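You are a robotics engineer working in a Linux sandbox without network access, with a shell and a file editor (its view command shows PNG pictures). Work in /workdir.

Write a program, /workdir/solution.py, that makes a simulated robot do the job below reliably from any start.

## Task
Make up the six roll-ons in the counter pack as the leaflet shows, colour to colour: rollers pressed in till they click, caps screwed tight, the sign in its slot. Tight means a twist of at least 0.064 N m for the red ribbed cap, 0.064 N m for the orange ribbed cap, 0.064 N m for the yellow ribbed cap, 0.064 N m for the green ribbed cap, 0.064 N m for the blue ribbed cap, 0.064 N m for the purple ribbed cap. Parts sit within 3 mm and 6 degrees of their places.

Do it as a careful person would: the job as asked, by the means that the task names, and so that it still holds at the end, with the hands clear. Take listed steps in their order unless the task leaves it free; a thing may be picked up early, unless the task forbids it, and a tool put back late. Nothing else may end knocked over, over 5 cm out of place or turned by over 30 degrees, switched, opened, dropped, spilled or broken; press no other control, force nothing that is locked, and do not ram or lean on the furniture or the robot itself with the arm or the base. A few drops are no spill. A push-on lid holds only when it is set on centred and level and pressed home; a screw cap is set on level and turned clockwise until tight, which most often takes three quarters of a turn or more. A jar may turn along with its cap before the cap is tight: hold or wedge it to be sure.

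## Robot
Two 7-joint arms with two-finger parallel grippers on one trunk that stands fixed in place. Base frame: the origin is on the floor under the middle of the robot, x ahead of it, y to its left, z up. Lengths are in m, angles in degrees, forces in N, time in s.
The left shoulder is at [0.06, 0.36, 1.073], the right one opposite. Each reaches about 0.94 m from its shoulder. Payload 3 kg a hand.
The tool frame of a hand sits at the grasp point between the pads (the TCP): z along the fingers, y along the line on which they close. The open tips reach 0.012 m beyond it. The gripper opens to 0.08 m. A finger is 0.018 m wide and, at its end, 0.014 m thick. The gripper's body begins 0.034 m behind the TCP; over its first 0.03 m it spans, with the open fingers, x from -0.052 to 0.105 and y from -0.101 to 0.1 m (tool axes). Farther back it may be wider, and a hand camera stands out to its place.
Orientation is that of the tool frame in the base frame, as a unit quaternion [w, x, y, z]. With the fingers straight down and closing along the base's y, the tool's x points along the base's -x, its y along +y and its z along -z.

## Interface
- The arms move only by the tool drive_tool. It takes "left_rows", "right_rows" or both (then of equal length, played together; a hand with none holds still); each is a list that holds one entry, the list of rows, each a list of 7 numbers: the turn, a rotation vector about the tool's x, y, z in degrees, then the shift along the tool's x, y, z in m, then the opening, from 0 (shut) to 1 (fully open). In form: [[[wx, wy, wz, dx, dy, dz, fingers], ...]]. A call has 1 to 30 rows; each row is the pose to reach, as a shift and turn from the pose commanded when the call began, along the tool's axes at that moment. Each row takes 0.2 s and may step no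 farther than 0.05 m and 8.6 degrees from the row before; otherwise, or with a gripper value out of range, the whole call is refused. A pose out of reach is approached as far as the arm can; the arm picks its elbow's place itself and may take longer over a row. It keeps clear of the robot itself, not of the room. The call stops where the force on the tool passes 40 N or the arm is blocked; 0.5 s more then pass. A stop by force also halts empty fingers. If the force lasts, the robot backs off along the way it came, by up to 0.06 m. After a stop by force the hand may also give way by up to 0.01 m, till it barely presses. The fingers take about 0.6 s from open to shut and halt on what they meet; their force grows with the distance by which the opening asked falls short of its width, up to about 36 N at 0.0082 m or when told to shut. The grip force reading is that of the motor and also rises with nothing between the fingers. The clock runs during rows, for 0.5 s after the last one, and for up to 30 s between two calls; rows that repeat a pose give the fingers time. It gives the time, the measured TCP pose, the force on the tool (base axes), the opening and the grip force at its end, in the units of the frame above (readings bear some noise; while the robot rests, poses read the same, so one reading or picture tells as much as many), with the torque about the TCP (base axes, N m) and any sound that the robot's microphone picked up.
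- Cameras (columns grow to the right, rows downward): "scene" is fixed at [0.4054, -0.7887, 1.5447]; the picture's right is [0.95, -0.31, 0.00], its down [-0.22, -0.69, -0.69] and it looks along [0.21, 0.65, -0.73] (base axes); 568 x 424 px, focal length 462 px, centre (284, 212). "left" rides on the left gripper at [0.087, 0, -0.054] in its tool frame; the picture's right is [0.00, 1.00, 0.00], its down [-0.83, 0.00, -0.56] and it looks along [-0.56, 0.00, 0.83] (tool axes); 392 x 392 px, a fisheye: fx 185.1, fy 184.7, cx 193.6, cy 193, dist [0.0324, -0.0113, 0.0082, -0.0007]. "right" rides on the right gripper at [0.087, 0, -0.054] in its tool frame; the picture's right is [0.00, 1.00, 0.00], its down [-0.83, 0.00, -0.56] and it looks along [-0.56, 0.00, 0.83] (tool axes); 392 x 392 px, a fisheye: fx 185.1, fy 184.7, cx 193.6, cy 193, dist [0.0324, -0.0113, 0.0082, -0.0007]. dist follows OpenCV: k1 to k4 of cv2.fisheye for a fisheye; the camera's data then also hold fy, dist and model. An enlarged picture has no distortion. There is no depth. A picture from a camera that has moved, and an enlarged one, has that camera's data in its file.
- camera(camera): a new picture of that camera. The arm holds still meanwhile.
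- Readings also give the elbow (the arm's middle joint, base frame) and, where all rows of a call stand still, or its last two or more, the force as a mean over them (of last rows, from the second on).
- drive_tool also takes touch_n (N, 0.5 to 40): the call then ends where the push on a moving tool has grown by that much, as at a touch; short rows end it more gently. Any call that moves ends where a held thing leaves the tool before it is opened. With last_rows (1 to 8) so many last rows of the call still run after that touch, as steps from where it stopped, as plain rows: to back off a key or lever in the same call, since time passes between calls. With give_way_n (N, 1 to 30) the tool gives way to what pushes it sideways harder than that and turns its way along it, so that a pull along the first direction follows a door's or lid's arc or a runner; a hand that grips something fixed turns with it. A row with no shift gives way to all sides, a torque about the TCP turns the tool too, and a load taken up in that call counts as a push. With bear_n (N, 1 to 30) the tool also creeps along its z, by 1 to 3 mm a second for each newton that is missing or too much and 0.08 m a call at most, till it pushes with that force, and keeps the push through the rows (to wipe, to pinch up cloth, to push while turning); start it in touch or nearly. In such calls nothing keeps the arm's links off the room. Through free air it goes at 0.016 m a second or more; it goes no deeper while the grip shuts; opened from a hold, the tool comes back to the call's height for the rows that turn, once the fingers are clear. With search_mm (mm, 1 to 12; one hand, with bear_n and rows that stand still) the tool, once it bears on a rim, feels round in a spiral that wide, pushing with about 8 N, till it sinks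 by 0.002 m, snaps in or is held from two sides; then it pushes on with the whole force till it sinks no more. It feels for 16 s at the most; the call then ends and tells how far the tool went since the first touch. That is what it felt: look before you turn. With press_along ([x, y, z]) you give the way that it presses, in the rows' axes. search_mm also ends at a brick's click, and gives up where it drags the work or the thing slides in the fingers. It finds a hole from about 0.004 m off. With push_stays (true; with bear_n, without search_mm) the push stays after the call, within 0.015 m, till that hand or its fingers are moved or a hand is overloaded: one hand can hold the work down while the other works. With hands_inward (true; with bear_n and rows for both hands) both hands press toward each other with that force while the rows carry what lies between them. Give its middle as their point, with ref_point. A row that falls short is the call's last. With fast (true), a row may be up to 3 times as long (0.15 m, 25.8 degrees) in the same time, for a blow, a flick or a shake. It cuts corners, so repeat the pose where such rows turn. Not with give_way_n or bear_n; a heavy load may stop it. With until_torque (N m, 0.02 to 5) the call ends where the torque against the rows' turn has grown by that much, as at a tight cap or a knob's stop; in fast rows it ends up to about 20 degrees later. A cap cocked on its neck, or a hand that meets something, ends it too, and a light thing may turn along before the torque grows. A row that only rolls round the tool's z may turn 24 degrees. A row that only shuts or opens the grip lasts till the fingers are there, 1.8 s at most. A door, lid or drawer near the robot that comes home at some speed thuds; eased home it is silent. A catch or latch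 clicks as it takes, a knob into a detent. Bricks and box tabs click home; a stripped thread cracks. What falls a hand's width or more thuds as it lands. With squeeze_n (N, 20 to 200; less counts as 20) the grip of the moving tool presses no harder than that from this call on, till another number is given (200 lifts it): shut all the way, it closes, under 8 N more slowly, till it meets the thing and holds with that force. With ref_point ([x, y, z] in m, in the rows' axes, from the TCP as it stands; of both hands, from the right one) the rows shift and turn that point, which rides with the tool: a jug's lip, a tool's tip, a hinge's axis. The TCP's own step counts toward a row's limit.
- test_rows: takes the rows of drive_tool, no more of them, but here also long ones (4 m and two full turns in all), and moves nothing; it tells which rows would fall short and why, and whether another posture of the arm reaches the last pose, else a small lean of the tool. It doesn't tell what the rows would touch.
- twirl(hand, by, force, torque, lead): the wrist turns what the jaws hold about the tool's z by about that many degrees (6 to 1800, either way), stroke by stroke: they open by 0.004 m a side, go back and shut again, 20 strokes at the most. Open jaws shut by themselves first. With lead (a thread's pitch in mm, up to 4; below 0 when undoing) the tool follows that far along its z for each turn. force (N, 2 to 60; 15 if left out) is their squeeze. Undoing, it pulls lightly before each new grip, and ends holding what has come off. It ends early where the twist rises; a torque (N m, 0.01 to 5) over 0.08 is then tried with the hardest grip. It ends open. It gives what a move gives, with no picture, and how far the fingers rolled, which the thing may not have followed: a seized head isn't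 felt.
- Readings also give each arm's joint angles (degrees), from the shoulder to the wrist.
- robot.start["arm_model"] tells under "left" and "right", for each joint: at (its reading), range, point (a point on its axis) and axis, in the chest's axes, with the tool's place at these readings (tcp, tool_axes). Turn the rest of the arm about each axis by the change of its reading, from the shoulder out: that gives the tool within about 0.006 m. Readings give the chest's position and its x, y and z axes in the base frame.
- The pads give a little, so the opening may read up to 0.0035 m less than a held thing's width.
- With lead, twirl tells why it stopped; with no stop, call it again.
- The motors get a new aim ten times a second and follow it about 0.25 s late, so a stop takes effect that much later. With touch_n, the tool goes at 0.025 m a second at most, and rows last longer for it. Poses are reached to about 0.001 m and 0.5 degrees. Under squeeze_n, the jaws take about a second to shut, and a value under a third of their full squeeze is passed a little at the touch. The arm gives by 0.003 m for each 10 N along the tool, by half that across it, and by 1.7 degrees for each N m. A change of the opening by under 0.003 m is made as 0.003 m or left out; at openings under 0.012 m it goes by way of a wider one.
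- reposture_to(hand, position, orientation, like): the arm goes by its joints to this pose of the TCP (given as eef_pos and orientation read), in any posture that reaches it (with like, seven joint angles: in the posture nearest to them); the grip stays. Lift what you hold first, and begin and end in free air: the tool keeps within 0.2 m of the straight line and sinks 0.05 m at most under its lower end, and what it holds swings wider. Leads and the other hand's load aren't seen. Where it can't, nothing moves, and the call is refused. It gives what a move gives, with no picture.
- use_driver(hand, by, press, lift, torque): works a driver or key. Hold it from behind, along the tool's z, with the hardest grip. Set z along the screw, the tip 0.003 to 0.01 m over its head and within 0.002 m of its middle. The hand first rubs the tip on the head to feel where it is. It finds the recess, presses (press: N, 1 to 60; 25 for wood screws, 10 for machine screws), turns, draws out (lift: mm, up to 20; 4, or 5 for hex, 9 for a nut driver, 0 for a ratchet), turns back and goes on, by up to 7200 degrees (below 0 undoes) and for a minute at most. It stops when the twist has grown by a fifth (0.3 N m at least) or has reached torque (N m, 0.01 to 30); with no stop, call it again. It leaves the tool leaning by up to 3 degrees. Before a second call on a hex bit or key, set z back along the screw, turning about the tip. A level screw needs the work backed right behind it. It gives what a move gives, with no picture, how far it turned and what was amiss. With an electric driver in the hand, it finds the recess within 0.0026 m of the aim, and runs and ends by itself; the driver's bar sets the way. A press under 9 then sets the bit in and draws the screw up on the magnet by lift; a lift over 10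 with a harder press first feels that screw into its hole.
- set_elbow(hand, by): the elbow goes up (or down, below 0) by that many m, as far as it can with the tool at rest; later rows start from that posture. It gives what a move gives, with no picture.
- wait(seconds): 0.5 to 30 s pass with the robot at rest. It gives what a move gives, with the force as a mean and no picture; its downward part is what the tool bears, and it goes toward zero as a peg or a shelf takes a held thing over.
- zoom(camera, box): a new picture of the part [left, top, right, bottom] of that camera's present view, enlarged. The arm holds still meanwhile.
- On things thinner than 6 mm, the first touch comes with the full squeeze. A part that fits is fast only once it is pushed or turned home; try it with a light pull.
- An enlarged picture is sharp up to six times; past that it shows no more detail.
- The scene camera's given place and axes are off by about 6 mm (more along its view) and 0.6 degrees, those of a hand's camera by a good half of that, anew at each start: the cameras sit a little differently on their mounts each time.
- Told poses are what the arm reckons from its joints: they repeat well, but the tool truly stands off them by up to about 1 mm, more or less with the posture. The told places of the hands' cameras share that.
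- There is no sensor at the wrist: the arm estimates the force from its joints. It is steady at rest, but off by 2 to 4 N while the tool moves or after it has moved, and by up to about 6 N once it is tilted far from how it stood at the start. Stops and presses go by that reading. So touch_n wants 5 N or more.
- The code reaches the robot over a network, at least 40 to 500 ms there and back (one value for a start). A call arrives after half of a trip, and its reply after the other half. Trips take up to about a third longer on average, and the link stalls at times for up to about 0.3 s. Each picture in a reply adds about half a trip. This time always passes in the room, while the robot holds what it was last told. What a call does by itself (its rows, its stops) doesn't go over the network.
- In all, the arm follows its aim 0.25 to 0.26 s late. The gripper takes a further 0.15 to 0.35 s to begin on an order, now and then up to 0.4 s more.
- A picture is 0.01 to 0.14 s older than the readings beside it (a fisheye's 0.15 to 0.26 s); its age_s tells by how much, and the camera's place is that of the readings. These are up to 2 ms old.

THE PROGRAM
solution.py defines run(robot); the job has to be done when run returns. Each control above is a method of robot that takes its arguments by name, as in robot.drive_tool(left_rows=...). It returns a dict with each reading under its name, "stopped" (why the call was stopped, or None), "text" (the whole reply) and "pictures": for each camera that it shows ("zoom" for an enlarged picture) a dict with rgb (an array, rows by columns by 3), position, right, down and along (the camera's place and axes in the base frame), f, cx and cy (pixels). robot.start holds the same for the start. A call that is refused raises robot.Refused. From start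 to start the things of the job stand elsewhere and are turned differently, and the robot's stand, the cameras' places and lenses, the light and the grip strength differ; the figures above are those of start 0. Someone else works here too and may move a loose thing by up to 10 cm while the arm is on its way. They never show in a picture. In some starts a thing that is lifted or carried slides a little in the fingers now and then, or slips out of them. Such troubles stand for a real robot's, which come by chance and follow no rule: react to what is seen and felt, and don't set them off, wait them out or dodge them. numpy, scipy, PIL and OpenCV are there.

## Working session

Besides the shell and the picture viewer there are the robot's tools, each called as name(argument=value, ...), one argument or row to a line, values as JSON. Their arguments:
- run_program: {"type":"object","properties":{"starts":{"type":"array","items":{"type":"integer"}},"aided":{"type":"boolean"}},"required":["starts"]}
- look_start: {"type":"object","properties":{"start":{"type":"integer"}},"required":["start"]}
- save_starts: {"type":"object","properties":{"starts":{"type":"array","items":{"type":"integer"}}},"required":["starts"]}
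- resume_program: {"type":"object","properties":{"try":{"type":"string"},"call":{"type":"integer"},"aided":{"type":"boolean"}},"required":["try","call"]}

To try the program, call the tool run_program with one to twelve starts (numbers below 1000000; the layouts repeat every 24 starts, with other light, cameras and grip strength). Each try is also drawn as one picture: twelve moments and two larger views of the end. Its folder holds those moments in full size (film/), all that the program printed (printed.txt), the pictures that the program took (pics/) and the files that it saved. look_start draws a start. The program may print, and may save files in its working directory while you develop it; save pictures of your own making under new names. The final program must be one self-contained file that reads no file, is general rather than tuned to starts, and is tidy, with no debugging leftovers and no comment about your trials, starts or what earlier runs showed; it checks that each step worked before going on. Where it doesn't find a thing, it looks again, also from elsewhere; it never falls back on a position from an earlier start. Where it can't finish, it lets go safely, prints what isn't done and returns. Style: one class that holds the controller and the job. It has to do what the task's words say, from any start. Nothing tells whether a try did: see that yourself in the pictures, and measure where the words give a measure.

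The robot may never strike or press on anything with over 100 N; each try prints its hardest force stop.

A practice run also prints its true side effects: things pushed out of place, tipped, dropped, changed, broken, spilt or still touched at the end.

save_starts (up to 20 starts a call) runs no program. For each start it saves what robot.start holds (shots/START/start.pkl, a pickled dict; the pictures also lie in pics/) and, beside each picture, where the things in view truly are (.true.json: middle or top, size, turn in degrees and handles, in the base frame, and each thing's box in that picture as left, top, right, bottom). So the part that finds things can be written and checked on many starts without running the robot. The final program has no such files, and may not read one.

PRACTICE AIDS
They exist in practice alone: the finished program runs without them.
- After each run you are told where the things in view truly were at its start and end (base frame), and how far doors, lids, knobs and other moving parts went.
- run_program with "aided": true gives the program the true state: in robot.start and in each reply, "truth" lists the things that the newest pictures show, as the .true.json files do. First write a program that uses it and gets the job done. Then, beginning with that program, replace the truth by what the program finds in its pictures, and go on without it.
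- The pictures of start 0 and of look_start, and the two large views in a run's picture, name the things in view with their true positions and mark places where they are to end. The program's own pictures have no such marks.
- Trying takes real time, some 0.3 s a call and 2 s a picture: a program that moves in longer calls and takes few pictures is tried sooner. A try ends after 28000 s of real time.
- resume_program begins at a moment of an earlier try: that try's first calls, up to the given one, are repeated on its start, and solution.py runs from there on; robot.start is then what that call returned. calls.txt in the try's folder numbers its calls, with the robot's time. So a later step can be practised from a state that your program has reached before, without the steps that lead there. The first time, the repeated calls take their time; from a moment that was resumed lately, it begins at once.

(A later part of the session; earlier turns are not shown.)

View /workdir/tmp/a.png

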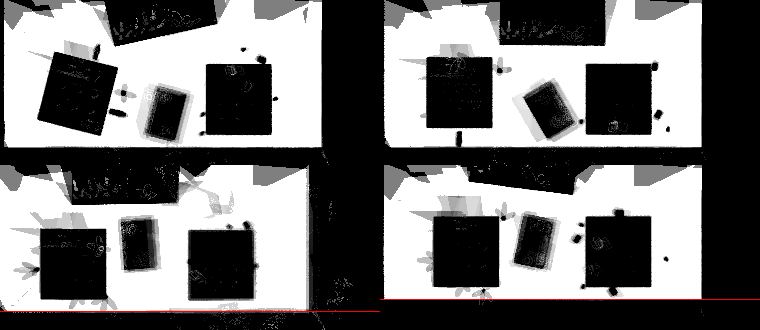

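```bash
cd /workdir; wc -l src/*.py
```

```text
  345 src/1_head.py
  285 src/2_find.py
  476 src/3_plan.py
  699 src/4_job.py
 1805 total
```

```bash
cd /workdir; cat src/1_head.py src/2_find.py
```

```text
"""Makes up six roll-ons in a counter pack: bottles, roller plugs, screw caps, sign."""
from itertools import islice, permutations, product
from types import SimpleNamespace as Record

import cv2
import numpy as np
from scipy.ndimage import map_coordinates, percentile_filter
from scipy.optimize import least_squares, minimize
from scipy.spatial import KDTree
from scipy.spatial.transform import Rotation

MM = 0.001
UP = np.array([0.0, 0.0, 1.0])
SIDE = {"left": 1, "right": -1}
OTHER = {"left": "right", "right": "left"}
TABLE = 0.74

# Picture labels. The six colours come first, in the order of the pack's holes.
COLOURS = ("red", "orange", "yellow", "green", "blue", "purple")
HUE_LIMITS = (8, 36, 80, 180, 245, 315)
WHITE, BLACK, GREY, CLOTH, UNSEEN = range(6, 11)
CREAM = np.array([1.0, 0.96, 0.86])

# The pack, in its own frame: the origin is the middle of its top.
PACK_TOP = 0.77
PACK_HALF = np.array([95, 62, 15]) * MM
HOLES = np.array([[x, y, 0] for y in (14, -36) for x in (-62, 0, 62)]) * MM
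RING_RADIUS = 18.3 * MM
SLOT, SLOT_DEPTH = np.array([0, 49, 0]) * MM, 0.02
SIGN_HALF = np.array([75, 1.5, 57.5]) * MM
SIGN_DOTS = np.array([[19.6 * (i - 2.5), 0, -4.2] for i in range(6)]) * MM

# Trays and what is fixed on them (x of the middle, half sizes, height of the top), in the tray's frame.
TRAY_HALF, TRAY_FLOOR, TRAY_RIM = np.array([140, 130]) * MM, 0.746, 0.750
FITTINGS = {"left": [(0.014, 0.017, 0.095, 0.766), (-0.051, 0.017, 0.095, 0.766), (0.095, 0.012, 0.085, 0.762)],
            "right": [(-0.018, 0.012, 0.085, 0.758), (-0.070, 0.012, 0.085, 0.758)]}
LEAFLET_HALF, LEAFLET_SLOPE = 0.215, 55

# Round parts: (height, radius) in mm from the middle, upward as they are assembled.
PROFILES = {
    "bottle": [(-32, 9.6), (18.5, 9.9), (21.5, 7.1), (32, 7.0)],
    "plug": [(-10.4, 4.3), (-9.6, 5), (-2.1, 5), (-2, 7.2), (6.5, 7.2), (8.5, 5.2), (10.2, 2.5)],
    "cap": [(-14, 10.5), (13.2, 10.5), (14, 9.8)],
}

SEAT = {"bottle": 0.778, "plug": 0.8125, "cap": 0.814}  # Height of the middle in the finished pack.
GRIP_ABOVE = {"bottle": (0.014, 0.019), "plug": (0.0105,), "cap": (0.015,)}  # TCP from the middle, upright.
GRIP_BELOW = {"bottle": 0.012, "plug": 0.012, "cap": 0.008}  # The same crosswise, to hand over.
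PROUD = {"bottle": 0, "plug": 0.0015, "cap": 0.006}  # Height above the seat at which a part first rests.
ENTRY = {"bottle": 0.024, "plug": 0.007, "cap": 0.018}  # Its way down to there from the mouth that it enters.
TOP = {"plug": 0.823, "cap": 0.8285}
TWIST_GRIP, SIGN_SLANT = 0.008, 12
OPENINGS = {"bottle": {"direct": (17, 22), "hand over": (17, 22), "fetch": (11, 70)},  # What a good grip reads, in mm.
            "plug": {"direct": (11.5, 15), "hand over": (7, 10), "fetch": (6, 25)},
            "cap": {"direct": (18, 22), "hand over": (18, 22), "fetch": (16, 37)}}

# The arms.
SHOULDER = np.array([0.06, 0.36, 1.073])
ARM_LENGTH, WRIST_BEHIND, WRIST_ASIDE, WRIST_RADIUS, WRIST_RANGE = 0.719, 0.207, 0.088, 0.075, 148
EASY_REACH, UPRIGHT_REACH = 0.77, 0.793  # From the shoulder, with the fingers straight down.
FULL_OPENING, PRESS_WIDTH, FINGERTIP, STROKE = 0.08, 0.072, 0.012, 270
HAND_SWEEP = 0.12  # The room that a hand needs around a cap to turn it.
GIVE = 0.52 * MM  # How far the commanded pose lies beyond the true one for each newton of a press.

# Plan views of the table: corner, cell size and number of cells.
PLAN_CORNER, CELL, PLAN_SIZE = np.array([0.44, -0.74]), 2 * MM, (330, 760)
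LEVER = 0.1  # Fits count an angle as the arc it makes at this radius.
SIGN_PLAY = np.array([[1, 0, 0, 0, 0, 0], [0, 1, 0, 0, 0, 0], [0, 0, 0, 0, 0, 1], [0, -SIGN_HALF[2] / LEVER, 0, 1, 0, 0]])

CAMERA_PLACE, CAMERA_TILT = np.array([0.0866, 0, -0.0537]), 34.2
CAMERA_AXES = Rotation.from_euler("zy", [90, -CAMERA_TILT], degrees=True).as_matrix()

# Places for the left hand; the right one's are mirrored.
PARK, PARK_JOINTS = np.array([0.45, 0.45, 1.08]), [-13, -20, 0, 140, 0, 55, -58]
SURVEY_EYES = np.array([[0.55, 0.33, 1.15], [0.70, 0.12, 1.15], [0.90, 0.30, 1.15], [0.79, 0.55, 1.15]])
SURVEY_AIM = np.array([0.74, 0.33, 0.75])
SURVEY_TILES = np.array([[x, y, 0.75] for y in (0.10, 0.33, 0.56) for x in (0.63, 0.85)])


def unit(v):
    return v / np.linalg.norm(v, axis=-1, keepdims=True)


def turn(axis, degrees):
    """Matrix of a turn about the axis 'x', 'y' or 'z'."""
    return Rotation.from_euler(axis, degrees, degrees=True).as_matrix()


def tool_axes(yaw, pitch=0, roll=0):
    """Fingers down, camera looking along the yaw; a positive pitch lowers the camera."""
    return turn("z", yaw) @ np.diag([-1.0, 1, -1]) @ turn("y", -pitch) @ turn("x", roll)


def frame_about(axis):
    """Right-handed axes whose third is the given one."""
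    first = unit(np.cross(np.eye(3)[np.argmin(abs(axis))], axis))
    return np.column_stack([first, np.cross(axis, first), axis])


def circle(count):
    angle = np.arange(count) * 2 * np.pi / count
    return np.column_stack([np.cos(angle), np.sin(angle), np.zeros(count)])


def lattice(*ranges):
    return np.stack(np.meshgrid(*ranges, indexing="ij"), -1).reshape(-1, len(ranges))


def signed_distance(mask):
    """Distance in pixels from the mask's edge, negative inside."""
    mask = mask.astype(np.uint8)
    outside, inside = (cv2.distanceTransform(m, cv2.DIST_L2, 5) for m in (1 - mask, mask))
    return np.clip(np.where(mask, 0.5 - inside, outside - 0.5), -1e3, 1e3)


def make_shape(profile, step=0.1):
    """A body of revolution: its distance table, points on its skin and points within."""
    height, radius = np.array(profile, float).T
    along, across = np.mgrid[-45:45:step, 0:25:step]
    solid = (along >= height[0]) & (along <= height[-1]) & (across <= np.interp(along, height, radius))
    rings = np.union1d(height, np.linspace(height[0], height[-1], 12))
    on_skin = [circle(24) * np.interp(h, height, radius) + h * UP for h in rings]
    within = [circle(5) * (np.interp(h, height, radius) - 2) + h * UP
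              for h in np.linspace(height[0] + 2, height[-1] - 3, 6)]
    return Record(table=signed_distance(solid) * step * MM, step=step * MM, half=-height[0] * MM,
                  radius=radius.max() * MM, skin=np.vstack(on_skin) * MM, core=np.vstack(within) * MM)


SHAPES = {kind: make_shape(profile) for kind, profile in PROFILES.items()}


def part_distance(part, points):
    """Signed distance of points from a round part."""
    shape, offset = SHAPES[part.kind], points - part.centre
    along = offset @ part.axis
    across = np.sqrt(np.maximum((offset ** 2).sum(-1) - along ** 2, 0))
    row, column = np.clip(along, -0.044, 0.044), np.minimum(across, 0.024)
    near = shape.table[np.rint((row + 0.045) / shape.step).astype(int), np.rint(column / shape.step).astype(int)]
    return near + np.hypot(along - row, across - column)


def skin(part):
    return SHAPES[part.kind].skin @ frame_about(part.axis).T + part.centre


def core(part):
    return SHAPES[part.kind].core @ frame_about(part.axis).T + part.centre


def outline(part, eye):
    """Points of a round part that lie on its silhouette as seen from the eye."""
    points = skin(part)
    reach = np.array([1, 2, 3.5, 5, 8, 12, 17, 24, 33]) * MM
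    rays = points[:, None] + np.r_[-reach, reach][:, None] * unit(points - eye)[:, None]
    return points[part_distance(part, rays).min(1) > -0.15 * MM]


def project(shot, points):
    """Pixel (column, row) and depth of points."""
    seen = (points - shot.eye) @ shot.axes
    depth = np.maximum(seen[..., 2], 0.005)
    return shot.centre + shot.f * seen[..., :2] / depth[..., None], depth


def on_level(shot, pixels, height):
    """Where the rays through these pixels meet a level plane."""
    rays = np.c_[(pixels - shot.centre) / shot.f, np.ones(len(pixels))] @ shot.axes.T
    return shot.eye + rays * (height - shot.eye[2]) / np.minimum(rays[:, 2:], -1e-3)


def lookup(shot, image, points, outside):
    """The image's value at each point."""
    pixel = np.floor(project(shot, points)[0]).astype(int)
    within = ((pixel >= 2) & (pixel < len(image) - 2)).all(-1)
    pixel[~within] = 0
    values = image[pixel[..., 1], pixel[..., 0]]
    values[~within] = outside
    return values


def classify(rgb, white, scale):
    """Label of each pixel, given the camera's white and the picture's pixels per metre."""
    smooth = cv2.GaussianBlur(rgb.astype(np.float32), (0, 0), 0.8) / white.astype(np.float32)
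    hue, saturation, value = cv2.split(cv2.cvtColor(smooth, cv2.COLOR_RGB2HSV))
    red, green, blue = cv2.split(smooth)
    cloth = 2 * green - red - blue > 0.17 * value
    vivid = (saturation > 0.4) & (saturation * value > 0.1)
    ground = cv2.resize(np.where(cloth, 0.62 * value, value), (20, 20), interpolation=cv2.INTER_AREA)
    ground = percentile_filter(ground, 45, size=int(np.clip(0.09 * scale * 20 / len(rgb), 5, 19)))
    bright = value / (cv2.resize(cv2.GaussianBlur(ground, (0, 0), 1), value.shape) + 0.01)
    window = np.ones((2 * int(min(5 * MM * scale, 25)) + 1,) * 2)
    peak = cv2.dilate(np.where(cloth | vivid, 0, bright), window)
    glaring = cv2.dilate(cv2.blur(rgb.max(2), (3, 3)), window) > 235
    pale = (peak > np.where(glaring, 1.25, 1.6)) & (bright > np.maximum(0.58 * peak, 0.7 + 0.3 * peak))
    labels = np.select([vivid, cloth, pale, bright < 0.72],
                       [np.digitize(hue, HUE_LIMITS) % 6, CLOTH, WHITE, BLACK], GREY)
    return labels.astype(np.uint8)


def disc(radius):
    return cv2.getStructuringElement(cv2.MORPH_ELLIPSE, (2 * int(radius) + 1,) * 2)


def filled(mask):
    contours = cv2.findContours(mask.astype(np.uint8), cv2.RETR_EXTERNAL, cv2.CHAIN_APPROX_SIMPLE)[0]
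    return cv2.drawContours(np.zeros(mask.shape, np.uint8), [c for c in contours if cv2.contourArea(c) > 20], -1, 1, -1)


def patches(shot, label):
    """The patches that bear a label, each out to where its colour is half way to that of its background."""
    span = np.clip(1.5 * MM * shot.scale, 3, 8)
    own = (shot.labels == label).astype(np.uint8)
    whole = filled(cv2.morphologyEx(own, cv2.MORPH_CLOSE, disc(1 if label == WHITE else span)))
    near, rgb = cv2.dilate(whole, disc(span)), shot.rgb.astype(np.float32)

    def mean_colour(mask):
        total = cv2.GaussianBlur(np.dstack([rgb * mask[..., None], mask]), (0, 0), span)
        return total[..., :3] / (total[..., 3:] + 1e-6)

    outside = mean_colour(1 - near)
    contrast = mean_colour(own) - outside
    share = ((rgb - outside) * contrast).sum(-1) / ((contrast ** 2).sum(-1) + 1)
    fringe = (near > 0) & (share > (0.33 if label == WHITE else 0.5)) & (shot.labels != UNSEEN)
    return filled(cv2.morphologyEx(fringe | cv2.erode(whole, disc(1)), cv2.MORPH_OPEN, disc(1)))


def edge_gap(shot, label, points):
    """How far (m) points seem to lie outside the patches that bear a label."""
    if label not in shot.gaps:
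        shot.gaps[label] = cv2.GaussianBlur(signed_distance(patches(shot, label)), (0, 0), 0.8)
    pixel, depth = project(shot, points)
    return map_coordinates(shot.gaps[label], pixel.T[::-1] - 0.5, order=1, mode="nearest") * depth / shot.f


def settle(residuals, start, tolerance):
    """Robust least squares; the parameters are scaled like metres."""
    return least_squares(residuals, start, loss="cauchy", f_scale=tolerance, x_scale=MM,
                         xtol=1e-4, ftol=1e-4, max_nfev=12).x


def hand_boxes(width):
    """The hand as boxes in its tool frame: (middles, half sizes, axes); the fingers come first."""
    y = width / MM / 2
    rows = [(0, side * (y + a), z, *half, 0) for a, z, half in
            ((7, 2.5, (9, 7, 9.5)), (14.5, -11, (9.5, 5.5, 4)), (18, -24.5, (10.5, 7.5, 9.5))) for side in (1, -1)]
    rows += [(0, 0, -42, 20.5, 102, 8, 0), (0, 0, -60, 24.5, 102, 10, 0), (0, 0, -89, 32, 102, 19, 0),
             (-40.5, 0, -62.5, 11.5, 16, 17.5, 0), (92.5, 0, -64.5, 12.5, 13, 12.5, -34),
             (58, 0, -82, 30, 5, 5, -20), (0, 0, -160, 48, 95, 52, 0)]
    rows = np.array(rows, float)
    return rows[:, :3] * MM, rows[:, 3:6] * MM, turn("y", rows[:, 6])


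def hand_corners(width):
    middles, halves, axes = hand_boxes(width)
    return middles[:, None] + (lattice(*[(-1, 1)] * 3) * halves[:, None]) @ axes.transpose(0, 2, 1)


def develop(shot, mount, white):
    """Gives a picture its corrected camera and its labels, with the hand blanked out."""
    shot.eye, shot.axes = remounted(shot, mount).eye, remounted(shot, mount).axes
    shot.labels, shot.gaps = classify(shot.rgb, white, shot.scale), {}
    blank = np.zeros_like(shot.labels)
    for corners in hand_corners(shot.width)[:7]:
        pixels = project(shot, corners @ shot.tool.axes.T + shot.tool.place)[0]
        cv2.fillConvexPoly(blank, cv2.convexHull(np.rint(pixels).astype(np.int32)), 1)
    span = 2 * int(0.008 * shot.f) + 1
    shot.labels[cv2.dilate(blank, np.ones((span, span))) > 0] = UNSEEN


def remounted(shot, mount):
    """The shot's camera, moved from its told place by a shift and a small turn."""
    return Record(**{**vars(shot), "eye": shot.told_eye + shot.told_axes @ mount[:3],
                     "axes": shot.told_axes @ Rotation.from_rotvec(mount[3:] / LEVER).as_matrix()})


def plan_view(shots, height):
    """For each cell of a level plane, the share of the pictures that show each label there."""
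    counts = np.zeros((PLAN_SIZE[0] * PLAN_SIZE[1], UNSEEN + 1), np.float32)
    for shot in shots:
        lens = np.array([[shot.f, 0, shot.centre[0] - 0.5], [0, shot.f, shot.centre[1] - 0.5], [0, 0, 1]])
        plane = np.column_stack([(0, CELL, 0), (CELL, 0, 0), np.r_[PLAN_CORNER, height] - shot.eye])
        labels = cv2.warpPerspective(shot.labels, lens @ shot.axes.T @ plane, PLAN_SIZE[::-1], borderValue=UNSEEN,
                                     flags=cv2.INTER_NEAREST | cv2.WARP_INVERSE_MAP).ravel()
        seen = np.flatnonzero(labels != UNSEEN)
        counts[seen, labels[seen]] += 1
    return (counts / np.maximum(counts.sum(1, keepdims=True), 2)).reshape(*PLAN_SIZE, -1)


def match(plan, points, layers, xs, ys, yaws):
    """The pose (x, y, yaw) at which points meet the highest values in their layers of a plan."""
    for _ in range(3):
        middles, best = lattice(xs, ys), (-np.inf,)
        for yaw in yaws:
            cells = np.rint((middles[:, None] + (points @ turn("z", yaw).T)[:, :2] - PLAN_CORNER) / CELL).astype(int)
            cells = np.clip(cells, 0, np.array(PLAN_SIZE) - 1)
            scores = plan[cells[..., 0], cells[..., 1], layers].mean(1)
            best = max(best, (scores.max(), *middles[scores.argmax()], yaw))
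        xs, ys, yaws = (middle + (old[1] - old[0]) * np.arange(-1, 1.1, 1 / 3)
                        for middle, old in zip(best[1:], (xs, ys, yaws)))
    return best[0], np.array(best[1:])


def level_pose(x, y, yaw, height):
    return Record(place=np.array([x, y, height]), axes=turn("z", yaw), yaw=yaw)


def placed(pose, points):
    return points @ pose.axes.T + pose.place


def local(pose, points):
    return (points - pose.place) @ pose.axes


def ring_rims(pack):
< truncated lines 316-334 >
...w(view, rims) & unhidden(view.eye, rims, parts) for view in views])
        x = settle(lambda x: (gaps(x)[2] * seen).ravel(), x, tolerance * MM)
    pose, _, misfit = gaps(x)
    return pose, x[4:], ((abs(misfit) < 0.8 * MM) & seen).sum(1) / np.maximum(seen.sum(1), 30)


def find_pack(shots):
    rings = (HOLES[:, None] + 0.015 * circle(8)).reshape(-1, 3)
    plan = cv2.GaussianBlur(plan_view(shots, PACK_TOP)[..., :6].copy(), (0, 0), 1.5)
    score, pose = match(plan, rings, np.repeat(range(6), 8), np.arange(0.52, 0.95, 0.008),
                        np.arange(-0.35, 0.5, 0.008), np.arange(-180, 180, 8))
    return level_pose(*pose, PACK_TOP) if score > 0.15 else None


def border(half_x, half_y, step):
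    """Points on the sides of a level rectangle."""
    xs, ys = (np.linspace(-half, half, 2 + int(2 * half / step)) for half in (half_x, half_y))
    return np.vstack([lattice(xs, [-half_y, half_y], [0]), lattice([-half_x, half_x], ys, [0])])


def find_furniture(shots):
    """The trays, the foot of the leaflet and the table's outline."""
    cloth = plan_view(shots, 0.745)[..., CLOTH]
    plan = cv2.GaussianBlur(np.dstack([cloth < 0.25, cloth > 0.25]).astype(np.float32), (0, 0), 1.5)
    inner, outer = (border(*(TRAY_HALF + margin), 0.02) for margin in (-0.003, 0.003))
    rim, layers = np.vstack([inner, outer]), np.repeat([0, 1], [len(inner), len(outer)])
    trays = {}
    for hand, side in SIDE.items():
        pose = match(plan, rim, layers, np.arange(0.62, 0.85, 0.006), side * np.arange(0.02, 0.6, 0.006),
                     np.arange(-30, 31, 3))[1]
        trays[hand] = level_pose(*pose, 0)
    foot = lattice([0.005], np.linspace(-0.2, 0.2, 21), [0])
    ends = lattice([0.02, 0.04, 0.06], [-1, 1], [0])
    inner = np.vstack([foot, ends * [1, LEAFLET_HALF - 0.01, 0]])
    outer = np.vstack([foot - [0.01, 0, 0], ends * [1, LEAFLET_HALF + 0.01, 0]])
    pose = match(plan, np.vstack([inner, outer]), np.repeat([0, 1], len(inner)), np.arange(0.86, 1.03, 0.006),
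                 np.arange(-0.3, 0.5, 0.008), np.arange(-30, 31, 3))[1]
    rows, columns = ((cloth > 0.5).mean(axis) > 0.2 for axis in (1, 0))
    front = PLAN_CORNER[0] + CELL * rows.argmax()
    sides = PLAN_CORNER[1] + CELL * np.flatnonzero(columns)[[0, -1]]
    return Record(trays=trays, leaflet=level_pose(*pose, TABLE), front=front, sides=sides)


def in_view(shot, points, sign=None):
    """Which points are in the picture, hidden neither by the fingers nor by the sign."""
    seen = lookup(shot, shot.labels, points, UNSEEN) != UNSEEN
    return seen if sign is None else seen & ~behind_sign(shot.eye, points, sign)


def behind_sign(eye, points, sign):
    eye, points = local(sign, eye), local(sign, points)
    crossing = eye + (points - eye) * (eye[1] / (eye[1] - points[..., 1:2] + 1e-9))
    return (eye[1] * points[..., 1] < 0) & (abs(crossing[..., ::2]) < SIGN_HALF[::2] + 2 * MM).all(-1)


def nudged(pose, x):
    """A pose after a shift and a small turn, both along its own axes."""
    return Record(place=pose.place + pose.axes @ x[:3],
                  axes=pose.axes @ Rotation.from_rotvec(x[3:] / LEVER).as_matrix())


def fit_sign(sign, shots, free, tolerances=(4, 1.5, 0.5)):
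    """Fits the sign to its dots and its outline; free holds the ways it can move as rows."""
    dots = SIGN_DOTS[:, None] + 7 * MM * circle(10)[:, [0, 2, 1]]
    edge = border(SIGN_HALF[0], SIGN_HALF[2], 0.012)[:, [0, 2, 1]]
    edge = edge[edge[:, 2] > -0.035]
    for tolerance in tolerances:
        marks = []
        for shot in shots:
            facing = unit(local(sign, shot.eye))[1]
            if abs(facing) > 0.12:
                face = np.array([-np.sign(facing), 1, 1]), np.array([0, np.sign(facing) * SIGN_HALF[1], 0])
                marks += [(shot, colour, dot * face[0] + face[1]) for colour, dot in enumerate(dots)]
                marks.append((shot, BLACK, edge - face[1] * (edge[:, 2:] > 0.055)))
        marks = [(shot, label, points[in_view(shot, placed(sign, points))]) for shot, label, points in marks]
        marks = [mark for mark in marks if len(mark[2])]
        if not marks:
            return sign, 0

        def gaps(x):
            pose = nudged(sign, x @ free)
            return np.concatenate([edge_gap(shot, label, placed(pose, points)) for shot, label, points in marks])

        x = settle(gaps, np.zeros(len(free)), tolerance * MM)
        sign, misfit = nudged(sign, x @ free), abs(gaps(x))
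    return sign, np.mean(misfit < MM)


def upright_sign(tray):
    foot = placed(tray, np.array([FITTINGS["left"][2][0], 0, 0.748]))
    return Record(place=foot + SIGN_HALF[2] * UP, axes=turn("z", heading(tray.axes[:, 0]) - 90))


def slotted_sign(pack):
    return Record(place=placed(pack, SLOT) + (SIGN_HALF[2] - SLOT_DEPTH) * UP, axes=pack.axes)


def find_sign(shots, upright):
    """The sign near an upright pose in its holder or its slot, where it can lean a little either way."""
    sign, quality = fit_sign(upright, shots, SIGN_PLAY)
    return sign if quality > 0.3 else None


def label_of(part):
    return WHITE if part.kind == "plug" else part.colour


def coverage(shots, label, points, sign):
    """Share of the sightings of each set of points that bear the label."""
    hits = total = 0
    for shot in shots:
        seen = in_view(shot, points, sign)
        hits = hits + (seen & (lookup(shot, shot.labels, points, UNSEEN) == label)).sum(-1)
        total = total + seen.sum(-1)
    return hits / np.maximum(total, points.shape[-2] * min(len(shots), 2) * 0.6)


def presence(shots, room, kind, hole):
    """How much of the top of a bottle or a cap shows where it belongs in the pack, from 0 to 1."""
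    heights = np.array({"bottle": (0.016, 0.021, 0.026), "cap": (0.005, 0.008, 0.011)}[kind])
    points = seated(room.pack, kind, hole).centre + heights[:, None, None] * UP + 4 * MM * circle(5)
    return coverage(shots, hole, points.reshape(-1, 3), room.sign)


def fit_part(part, shots, sign=None, free=None, tolerances=(3, 1.2, 0.5)):
    """Fits a round part to its silhouettes and rates the fit from 0 to 1.

    The rows of free are the shifts and turns that it may make; left out, it may make any.
    """
    label, shape = label_of(part), SHAPES[part.kind]
    part, free = Record(**{**vars(part), "quality": 0}), np.eye(6) if free is None else free
    for tolerance in tolerances:
        views = [(shot, outline(part, shot.eye)) for shot in shots]
        views = [(shot, points[in_view(shot, points, sign)] - part.centre) for shot, points in views]
        views = [view for view in views if len(view[1]) > 5]
        if not views:
            return part

        def motion(x):
            return (x @ free)[:3], Rotation.from_rotvec((x @ free)[3:] / shape.half).as_matrix()

        def gaps(x):
            shift, tilt = motion(x)
            found = [edge_gap(shot, label, part.centre + shift + points @ tilt.T) for shot, points in views]
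            return np.concatenate(found + [0.02 * x, [(x @ free)[3:] @ part.axis]])

        x = settle(gaps, np.zeros(len(free)), tolerance * MM)
        misfit = gaps(x)[:-len(free) - 1]
        part.centre, part.axis = part.centre + motion(x)[0], motion(x)[1] @ part.axis
    part.quality = np.mean(1 / (1 + (misfit / MM) ** 2)) * coverage(shots, label, core(part), sign) ** 0.5
    return part


def flipped(part):
    return Record(**{**vars(part), "axis": -part.axis})


def at_rest(part, room):
    """The part lying or standing, whichever is nearer, on the table or tray beneath it."""
    upright, shape = abs(part.axis[2]) > 0.8, SHAPES[part.kind]
    axis = unit(part.axis * (UP if upright else 1 - UP))
    height = floor_under(room, part.centre) + (shape.half if upright else shape.radius)
    return Record(**{**vars(part), "centre": np.r_[part.centre[:2], height], "axis": axis})


def closed_end(cap, shots):
    """Positive if the cap's axis points to its closed end: the open one is darker than its rim."""
    vote, steps = 0, np.linspace(-10, 10, 41)
    for shot in shots:
        way = np.sign((shot.eye - cap.centre) @ cap.axis)
        end = cap.centre + way * SHAPES["cap"].half * cap.axis
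        facing = way * unit(shot.eye - end) @ cap.axis
        line = end + steps[:, None] * MM * unit(np.cross(shot.eye - end, cap.axis))
        if facing > 0.3 and np.isin(lookup(shot, shot.labels, line, UNSEEN), (cap.colour, BLACK)).mean() > 0.8:
            light = lookup(shot, shot.rgb.max(2), line, 0)
            rim = min(light[steps < -7].max(), light[steps > 7].max()) + 1.0
            vote += way * facing * np.clip(np.median(light[abs(steps) < 4]) / rim - 0.82, -0.2, 0.2)
    return vote


def fit_contrast(part, shots, sign):
    """Slides and turns a pale part on its floor till its outline lies on edges, and rates these from 0 to 1."""
    part, slopes = Record(**vars(part)), 0.6 * MM * np.eye(3)[:, None]
    for blur in (MM, 0.4 * MM):
        views = []
        for shot in shots:
            points = outline(part, shot.eye)
            points = points[in_view(shot, points, sign)]
            rays, outward = unit(points - shot.eye), (part_distance(part, points + slopes)
                                                      - part_distance(part, points - slopes)).T
            outward = unit(outward - (outward * rays).sum(1, keepdims=True) * rays + 1e-12)
            tones = cv2.GaussianBlur(np.log(shot.rgb.astype(np.float32) + 10), (0, 0), max(0.6 * blur * shot.scale, 0.7))
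            views += [(shot, tones, points - part.centre + [[[-blur]], [[blur]]] * outward)] * (len(points) > 5)

        def moved(x, points):
            return part.centre + [x[0], x[1], 0] + points @ turn("z", x[2] * 6 / MM).T

        def dullness(x):
            steps = np.vstack([np.zeros((1, 3))] + [np.subtract(*cv2.remap(
                tones, project(shot, moved(x, pairs))[0].astype(np.float32) - 0.5, None, cv2.INTER_LINEAR))
                for shot, tones, pairs in views])
            light = steps.mean(1)
            tint = np.linalg.norm(steps - light[:, None], axis=1)
            return -np.tanh(np.hypot(np.maximum(light, -light / 2), 4 * tint) / 0.3).mean()

        found = minimize(dullness, np.zeros(3), method="Nelder-Mead",
                         options={"initial_simplex": np.eye(4, 3, -1) * blur, "xatol": 0.05 * MM, "fatol": 1e-3})
        part.axis, part.centre = moved(found.x, part.axis) - moved(found.x, np.zeros(3)), moved(found.x, np.zeros(3))
        part.contrast = -found.fun
    return part


def refine_plug(plug, shots, room):
    """The plug's pose from edges, which its shaded side and its shiny ball also show."""
    starts = [plug] + [at_rest(Record(**{**vars(plug), "axis": axis}), room) for axis in circle(12)]
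    return max((fit_contrast(start, shots, room.sign) for start in starts), key=lambda fit: fit.contrast)


def showing(shots, point):
    return [shot for shot in shots if in_view(shot, point[None])[0]]


def find_near(kind, colour, point, shots, room):
    """The best pose of a loose part near a point, from a wide choice of attitudes."""
    part, shape, shots = Record(kind=kind, colour=colour), SHAPES[kind], showing(shots, point)
    axes = np.vstack([UP] + [unit(circle(count) + rise * UP) for count, rise in ((6, 1.7), (12, 0.45), (16, 0))])
    cores = np.array([shape.core[::2] @ frame_about(axis).T for axis in axes])
    for step in shape.half / np.array([2, 3, 6]):
        shifts = step * lattice(*[(-1, 0, 1)] * 3)
        points = point + shifts[:, None, None] + cores
        scores = coverage(shots, label_of(part), points, room.sign) + np.zeros(points.shape[:2])
        scores -= 50 * np.maximum(TABLE + MM - points[..., 2].min(-1), 0)
        shift, attitude = np.unravel_index(scores.argmax(), scores.shape)
        point = point + shifts[shift]
    part.centre, part.axis, part.quality = point, axes[attitude], 0
    if scores.max() < 0.45:
        return part
    starts = [part] if kind == "cap" else [part, flipped(part)]
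    loose = best([fit_part(start, shots, room.sign) for start in starts])
    starts = [loose] if kind == "cap" else [loose, flipped(loose)]
    if kind == "plug":
        starts += [Record(**{**vars(loose), "axis": axis}) for axis in circle(4)]
    if kind != "cap":
        starts = [start for start in starts if start.axis[2] > -0.8]
    resting = best([fit_part(at_rest(start, room), shots, room.sign, np.eye(6)[[0, 1, 5]]) for start in starts])
    part = resting if resting.quality > (0.65 if kind == "plug" else 0.85) * loose.quality else loose
    part.vote = closed_end(part, shots) if kind == "cap" else 1
    return part if part.vote >= 0 else flipped(part)


def best(fits):
    return max(fits, key=lambda fit: fit.quality)


def on_table(points, room):
    """Which points lie over the table, but neither on the pack nor on the leaflet."""
    leaflet, pack = local(room.leaflet, points), local(room.pack, points)
    return ((points[:, 0] > room.front - 0.01) & (points[:, 0] < 1.05)
            & (points[:, 1] > room.sides[0]) & (points[:, 1] < room.sides[1])
            & ((leaflet[:, 0] < 0) | (abs(leaflet[:, 1]) > LEAFLET_HALF + 0.005))
            & (abs(pack[:, :2]) > PACK_HALF[:2]).any(1))


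def find_parts(kind, colour, shots, room):
    """All that may be loose parts of a kind and colour."""
    label = label_of(Record(kind=kind, colour=colour))
    seeds = []
    for shot in shots:
        _, _, stats, middles = cv2.connectedComponentsWithStats((shot.labels == label).astype(np.uint8))
        area = stats[1:, cv2.CC_STAT_AREA] / (shot.scale * MM) ** 2
        middles = middles[1:][(area > 50) & (area < (700 if kind == "plug" else 3000))] + 0.5
        seeds += [on_level(shot, middles, height) for height in (0.749, 0.757, 0.766, 0.778)]
    seeds = np.vstack(seeds)
    seeds = seeds[on_table(seeds, room)]
    scores = coverage(shots, label, seeds[:, None] + circle(5) * SHAPES[kind].radius / 2, room.sign)
    parts = []
    for _ in range(16 if kind == "plug" else 5):
        if not len(seeds) or scores.max() < 0.45:
            break
        seed = seeds[scores.argmax()]
        part = find_near(kind, colour, seed, shots, room)
        scores[np.linalg.norm(seeds - seed, axis=1) < 0.012] = 0
        if part.quality > 0.3 and on_table(part.centre[None], room)[0]:
            scores[part_distance(part, seeds) < 3 * MM] = 0
            parts.append(part)
    return parts


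def find_loose(shots, room, wanted):
    """The likeliest loose parts, as many of each (kind, colour) as are wanted, no two in one place."""
    wanted, found = list(wanted), []
    candidates = [part for name in set(wanted) for part in find_parts(*name, shots, room)]
    for part in sorted(candidates, key=lambda part: -part.quality - 0.2 * (part.kind == "bottle")):
        if (part.kind, part.colour) in wanted and all(part_distance(other, part.centre) > 3 * MM for other in found):
            wanted.remove((part.kind, part.colour))
            found.append(part)
    return found
```

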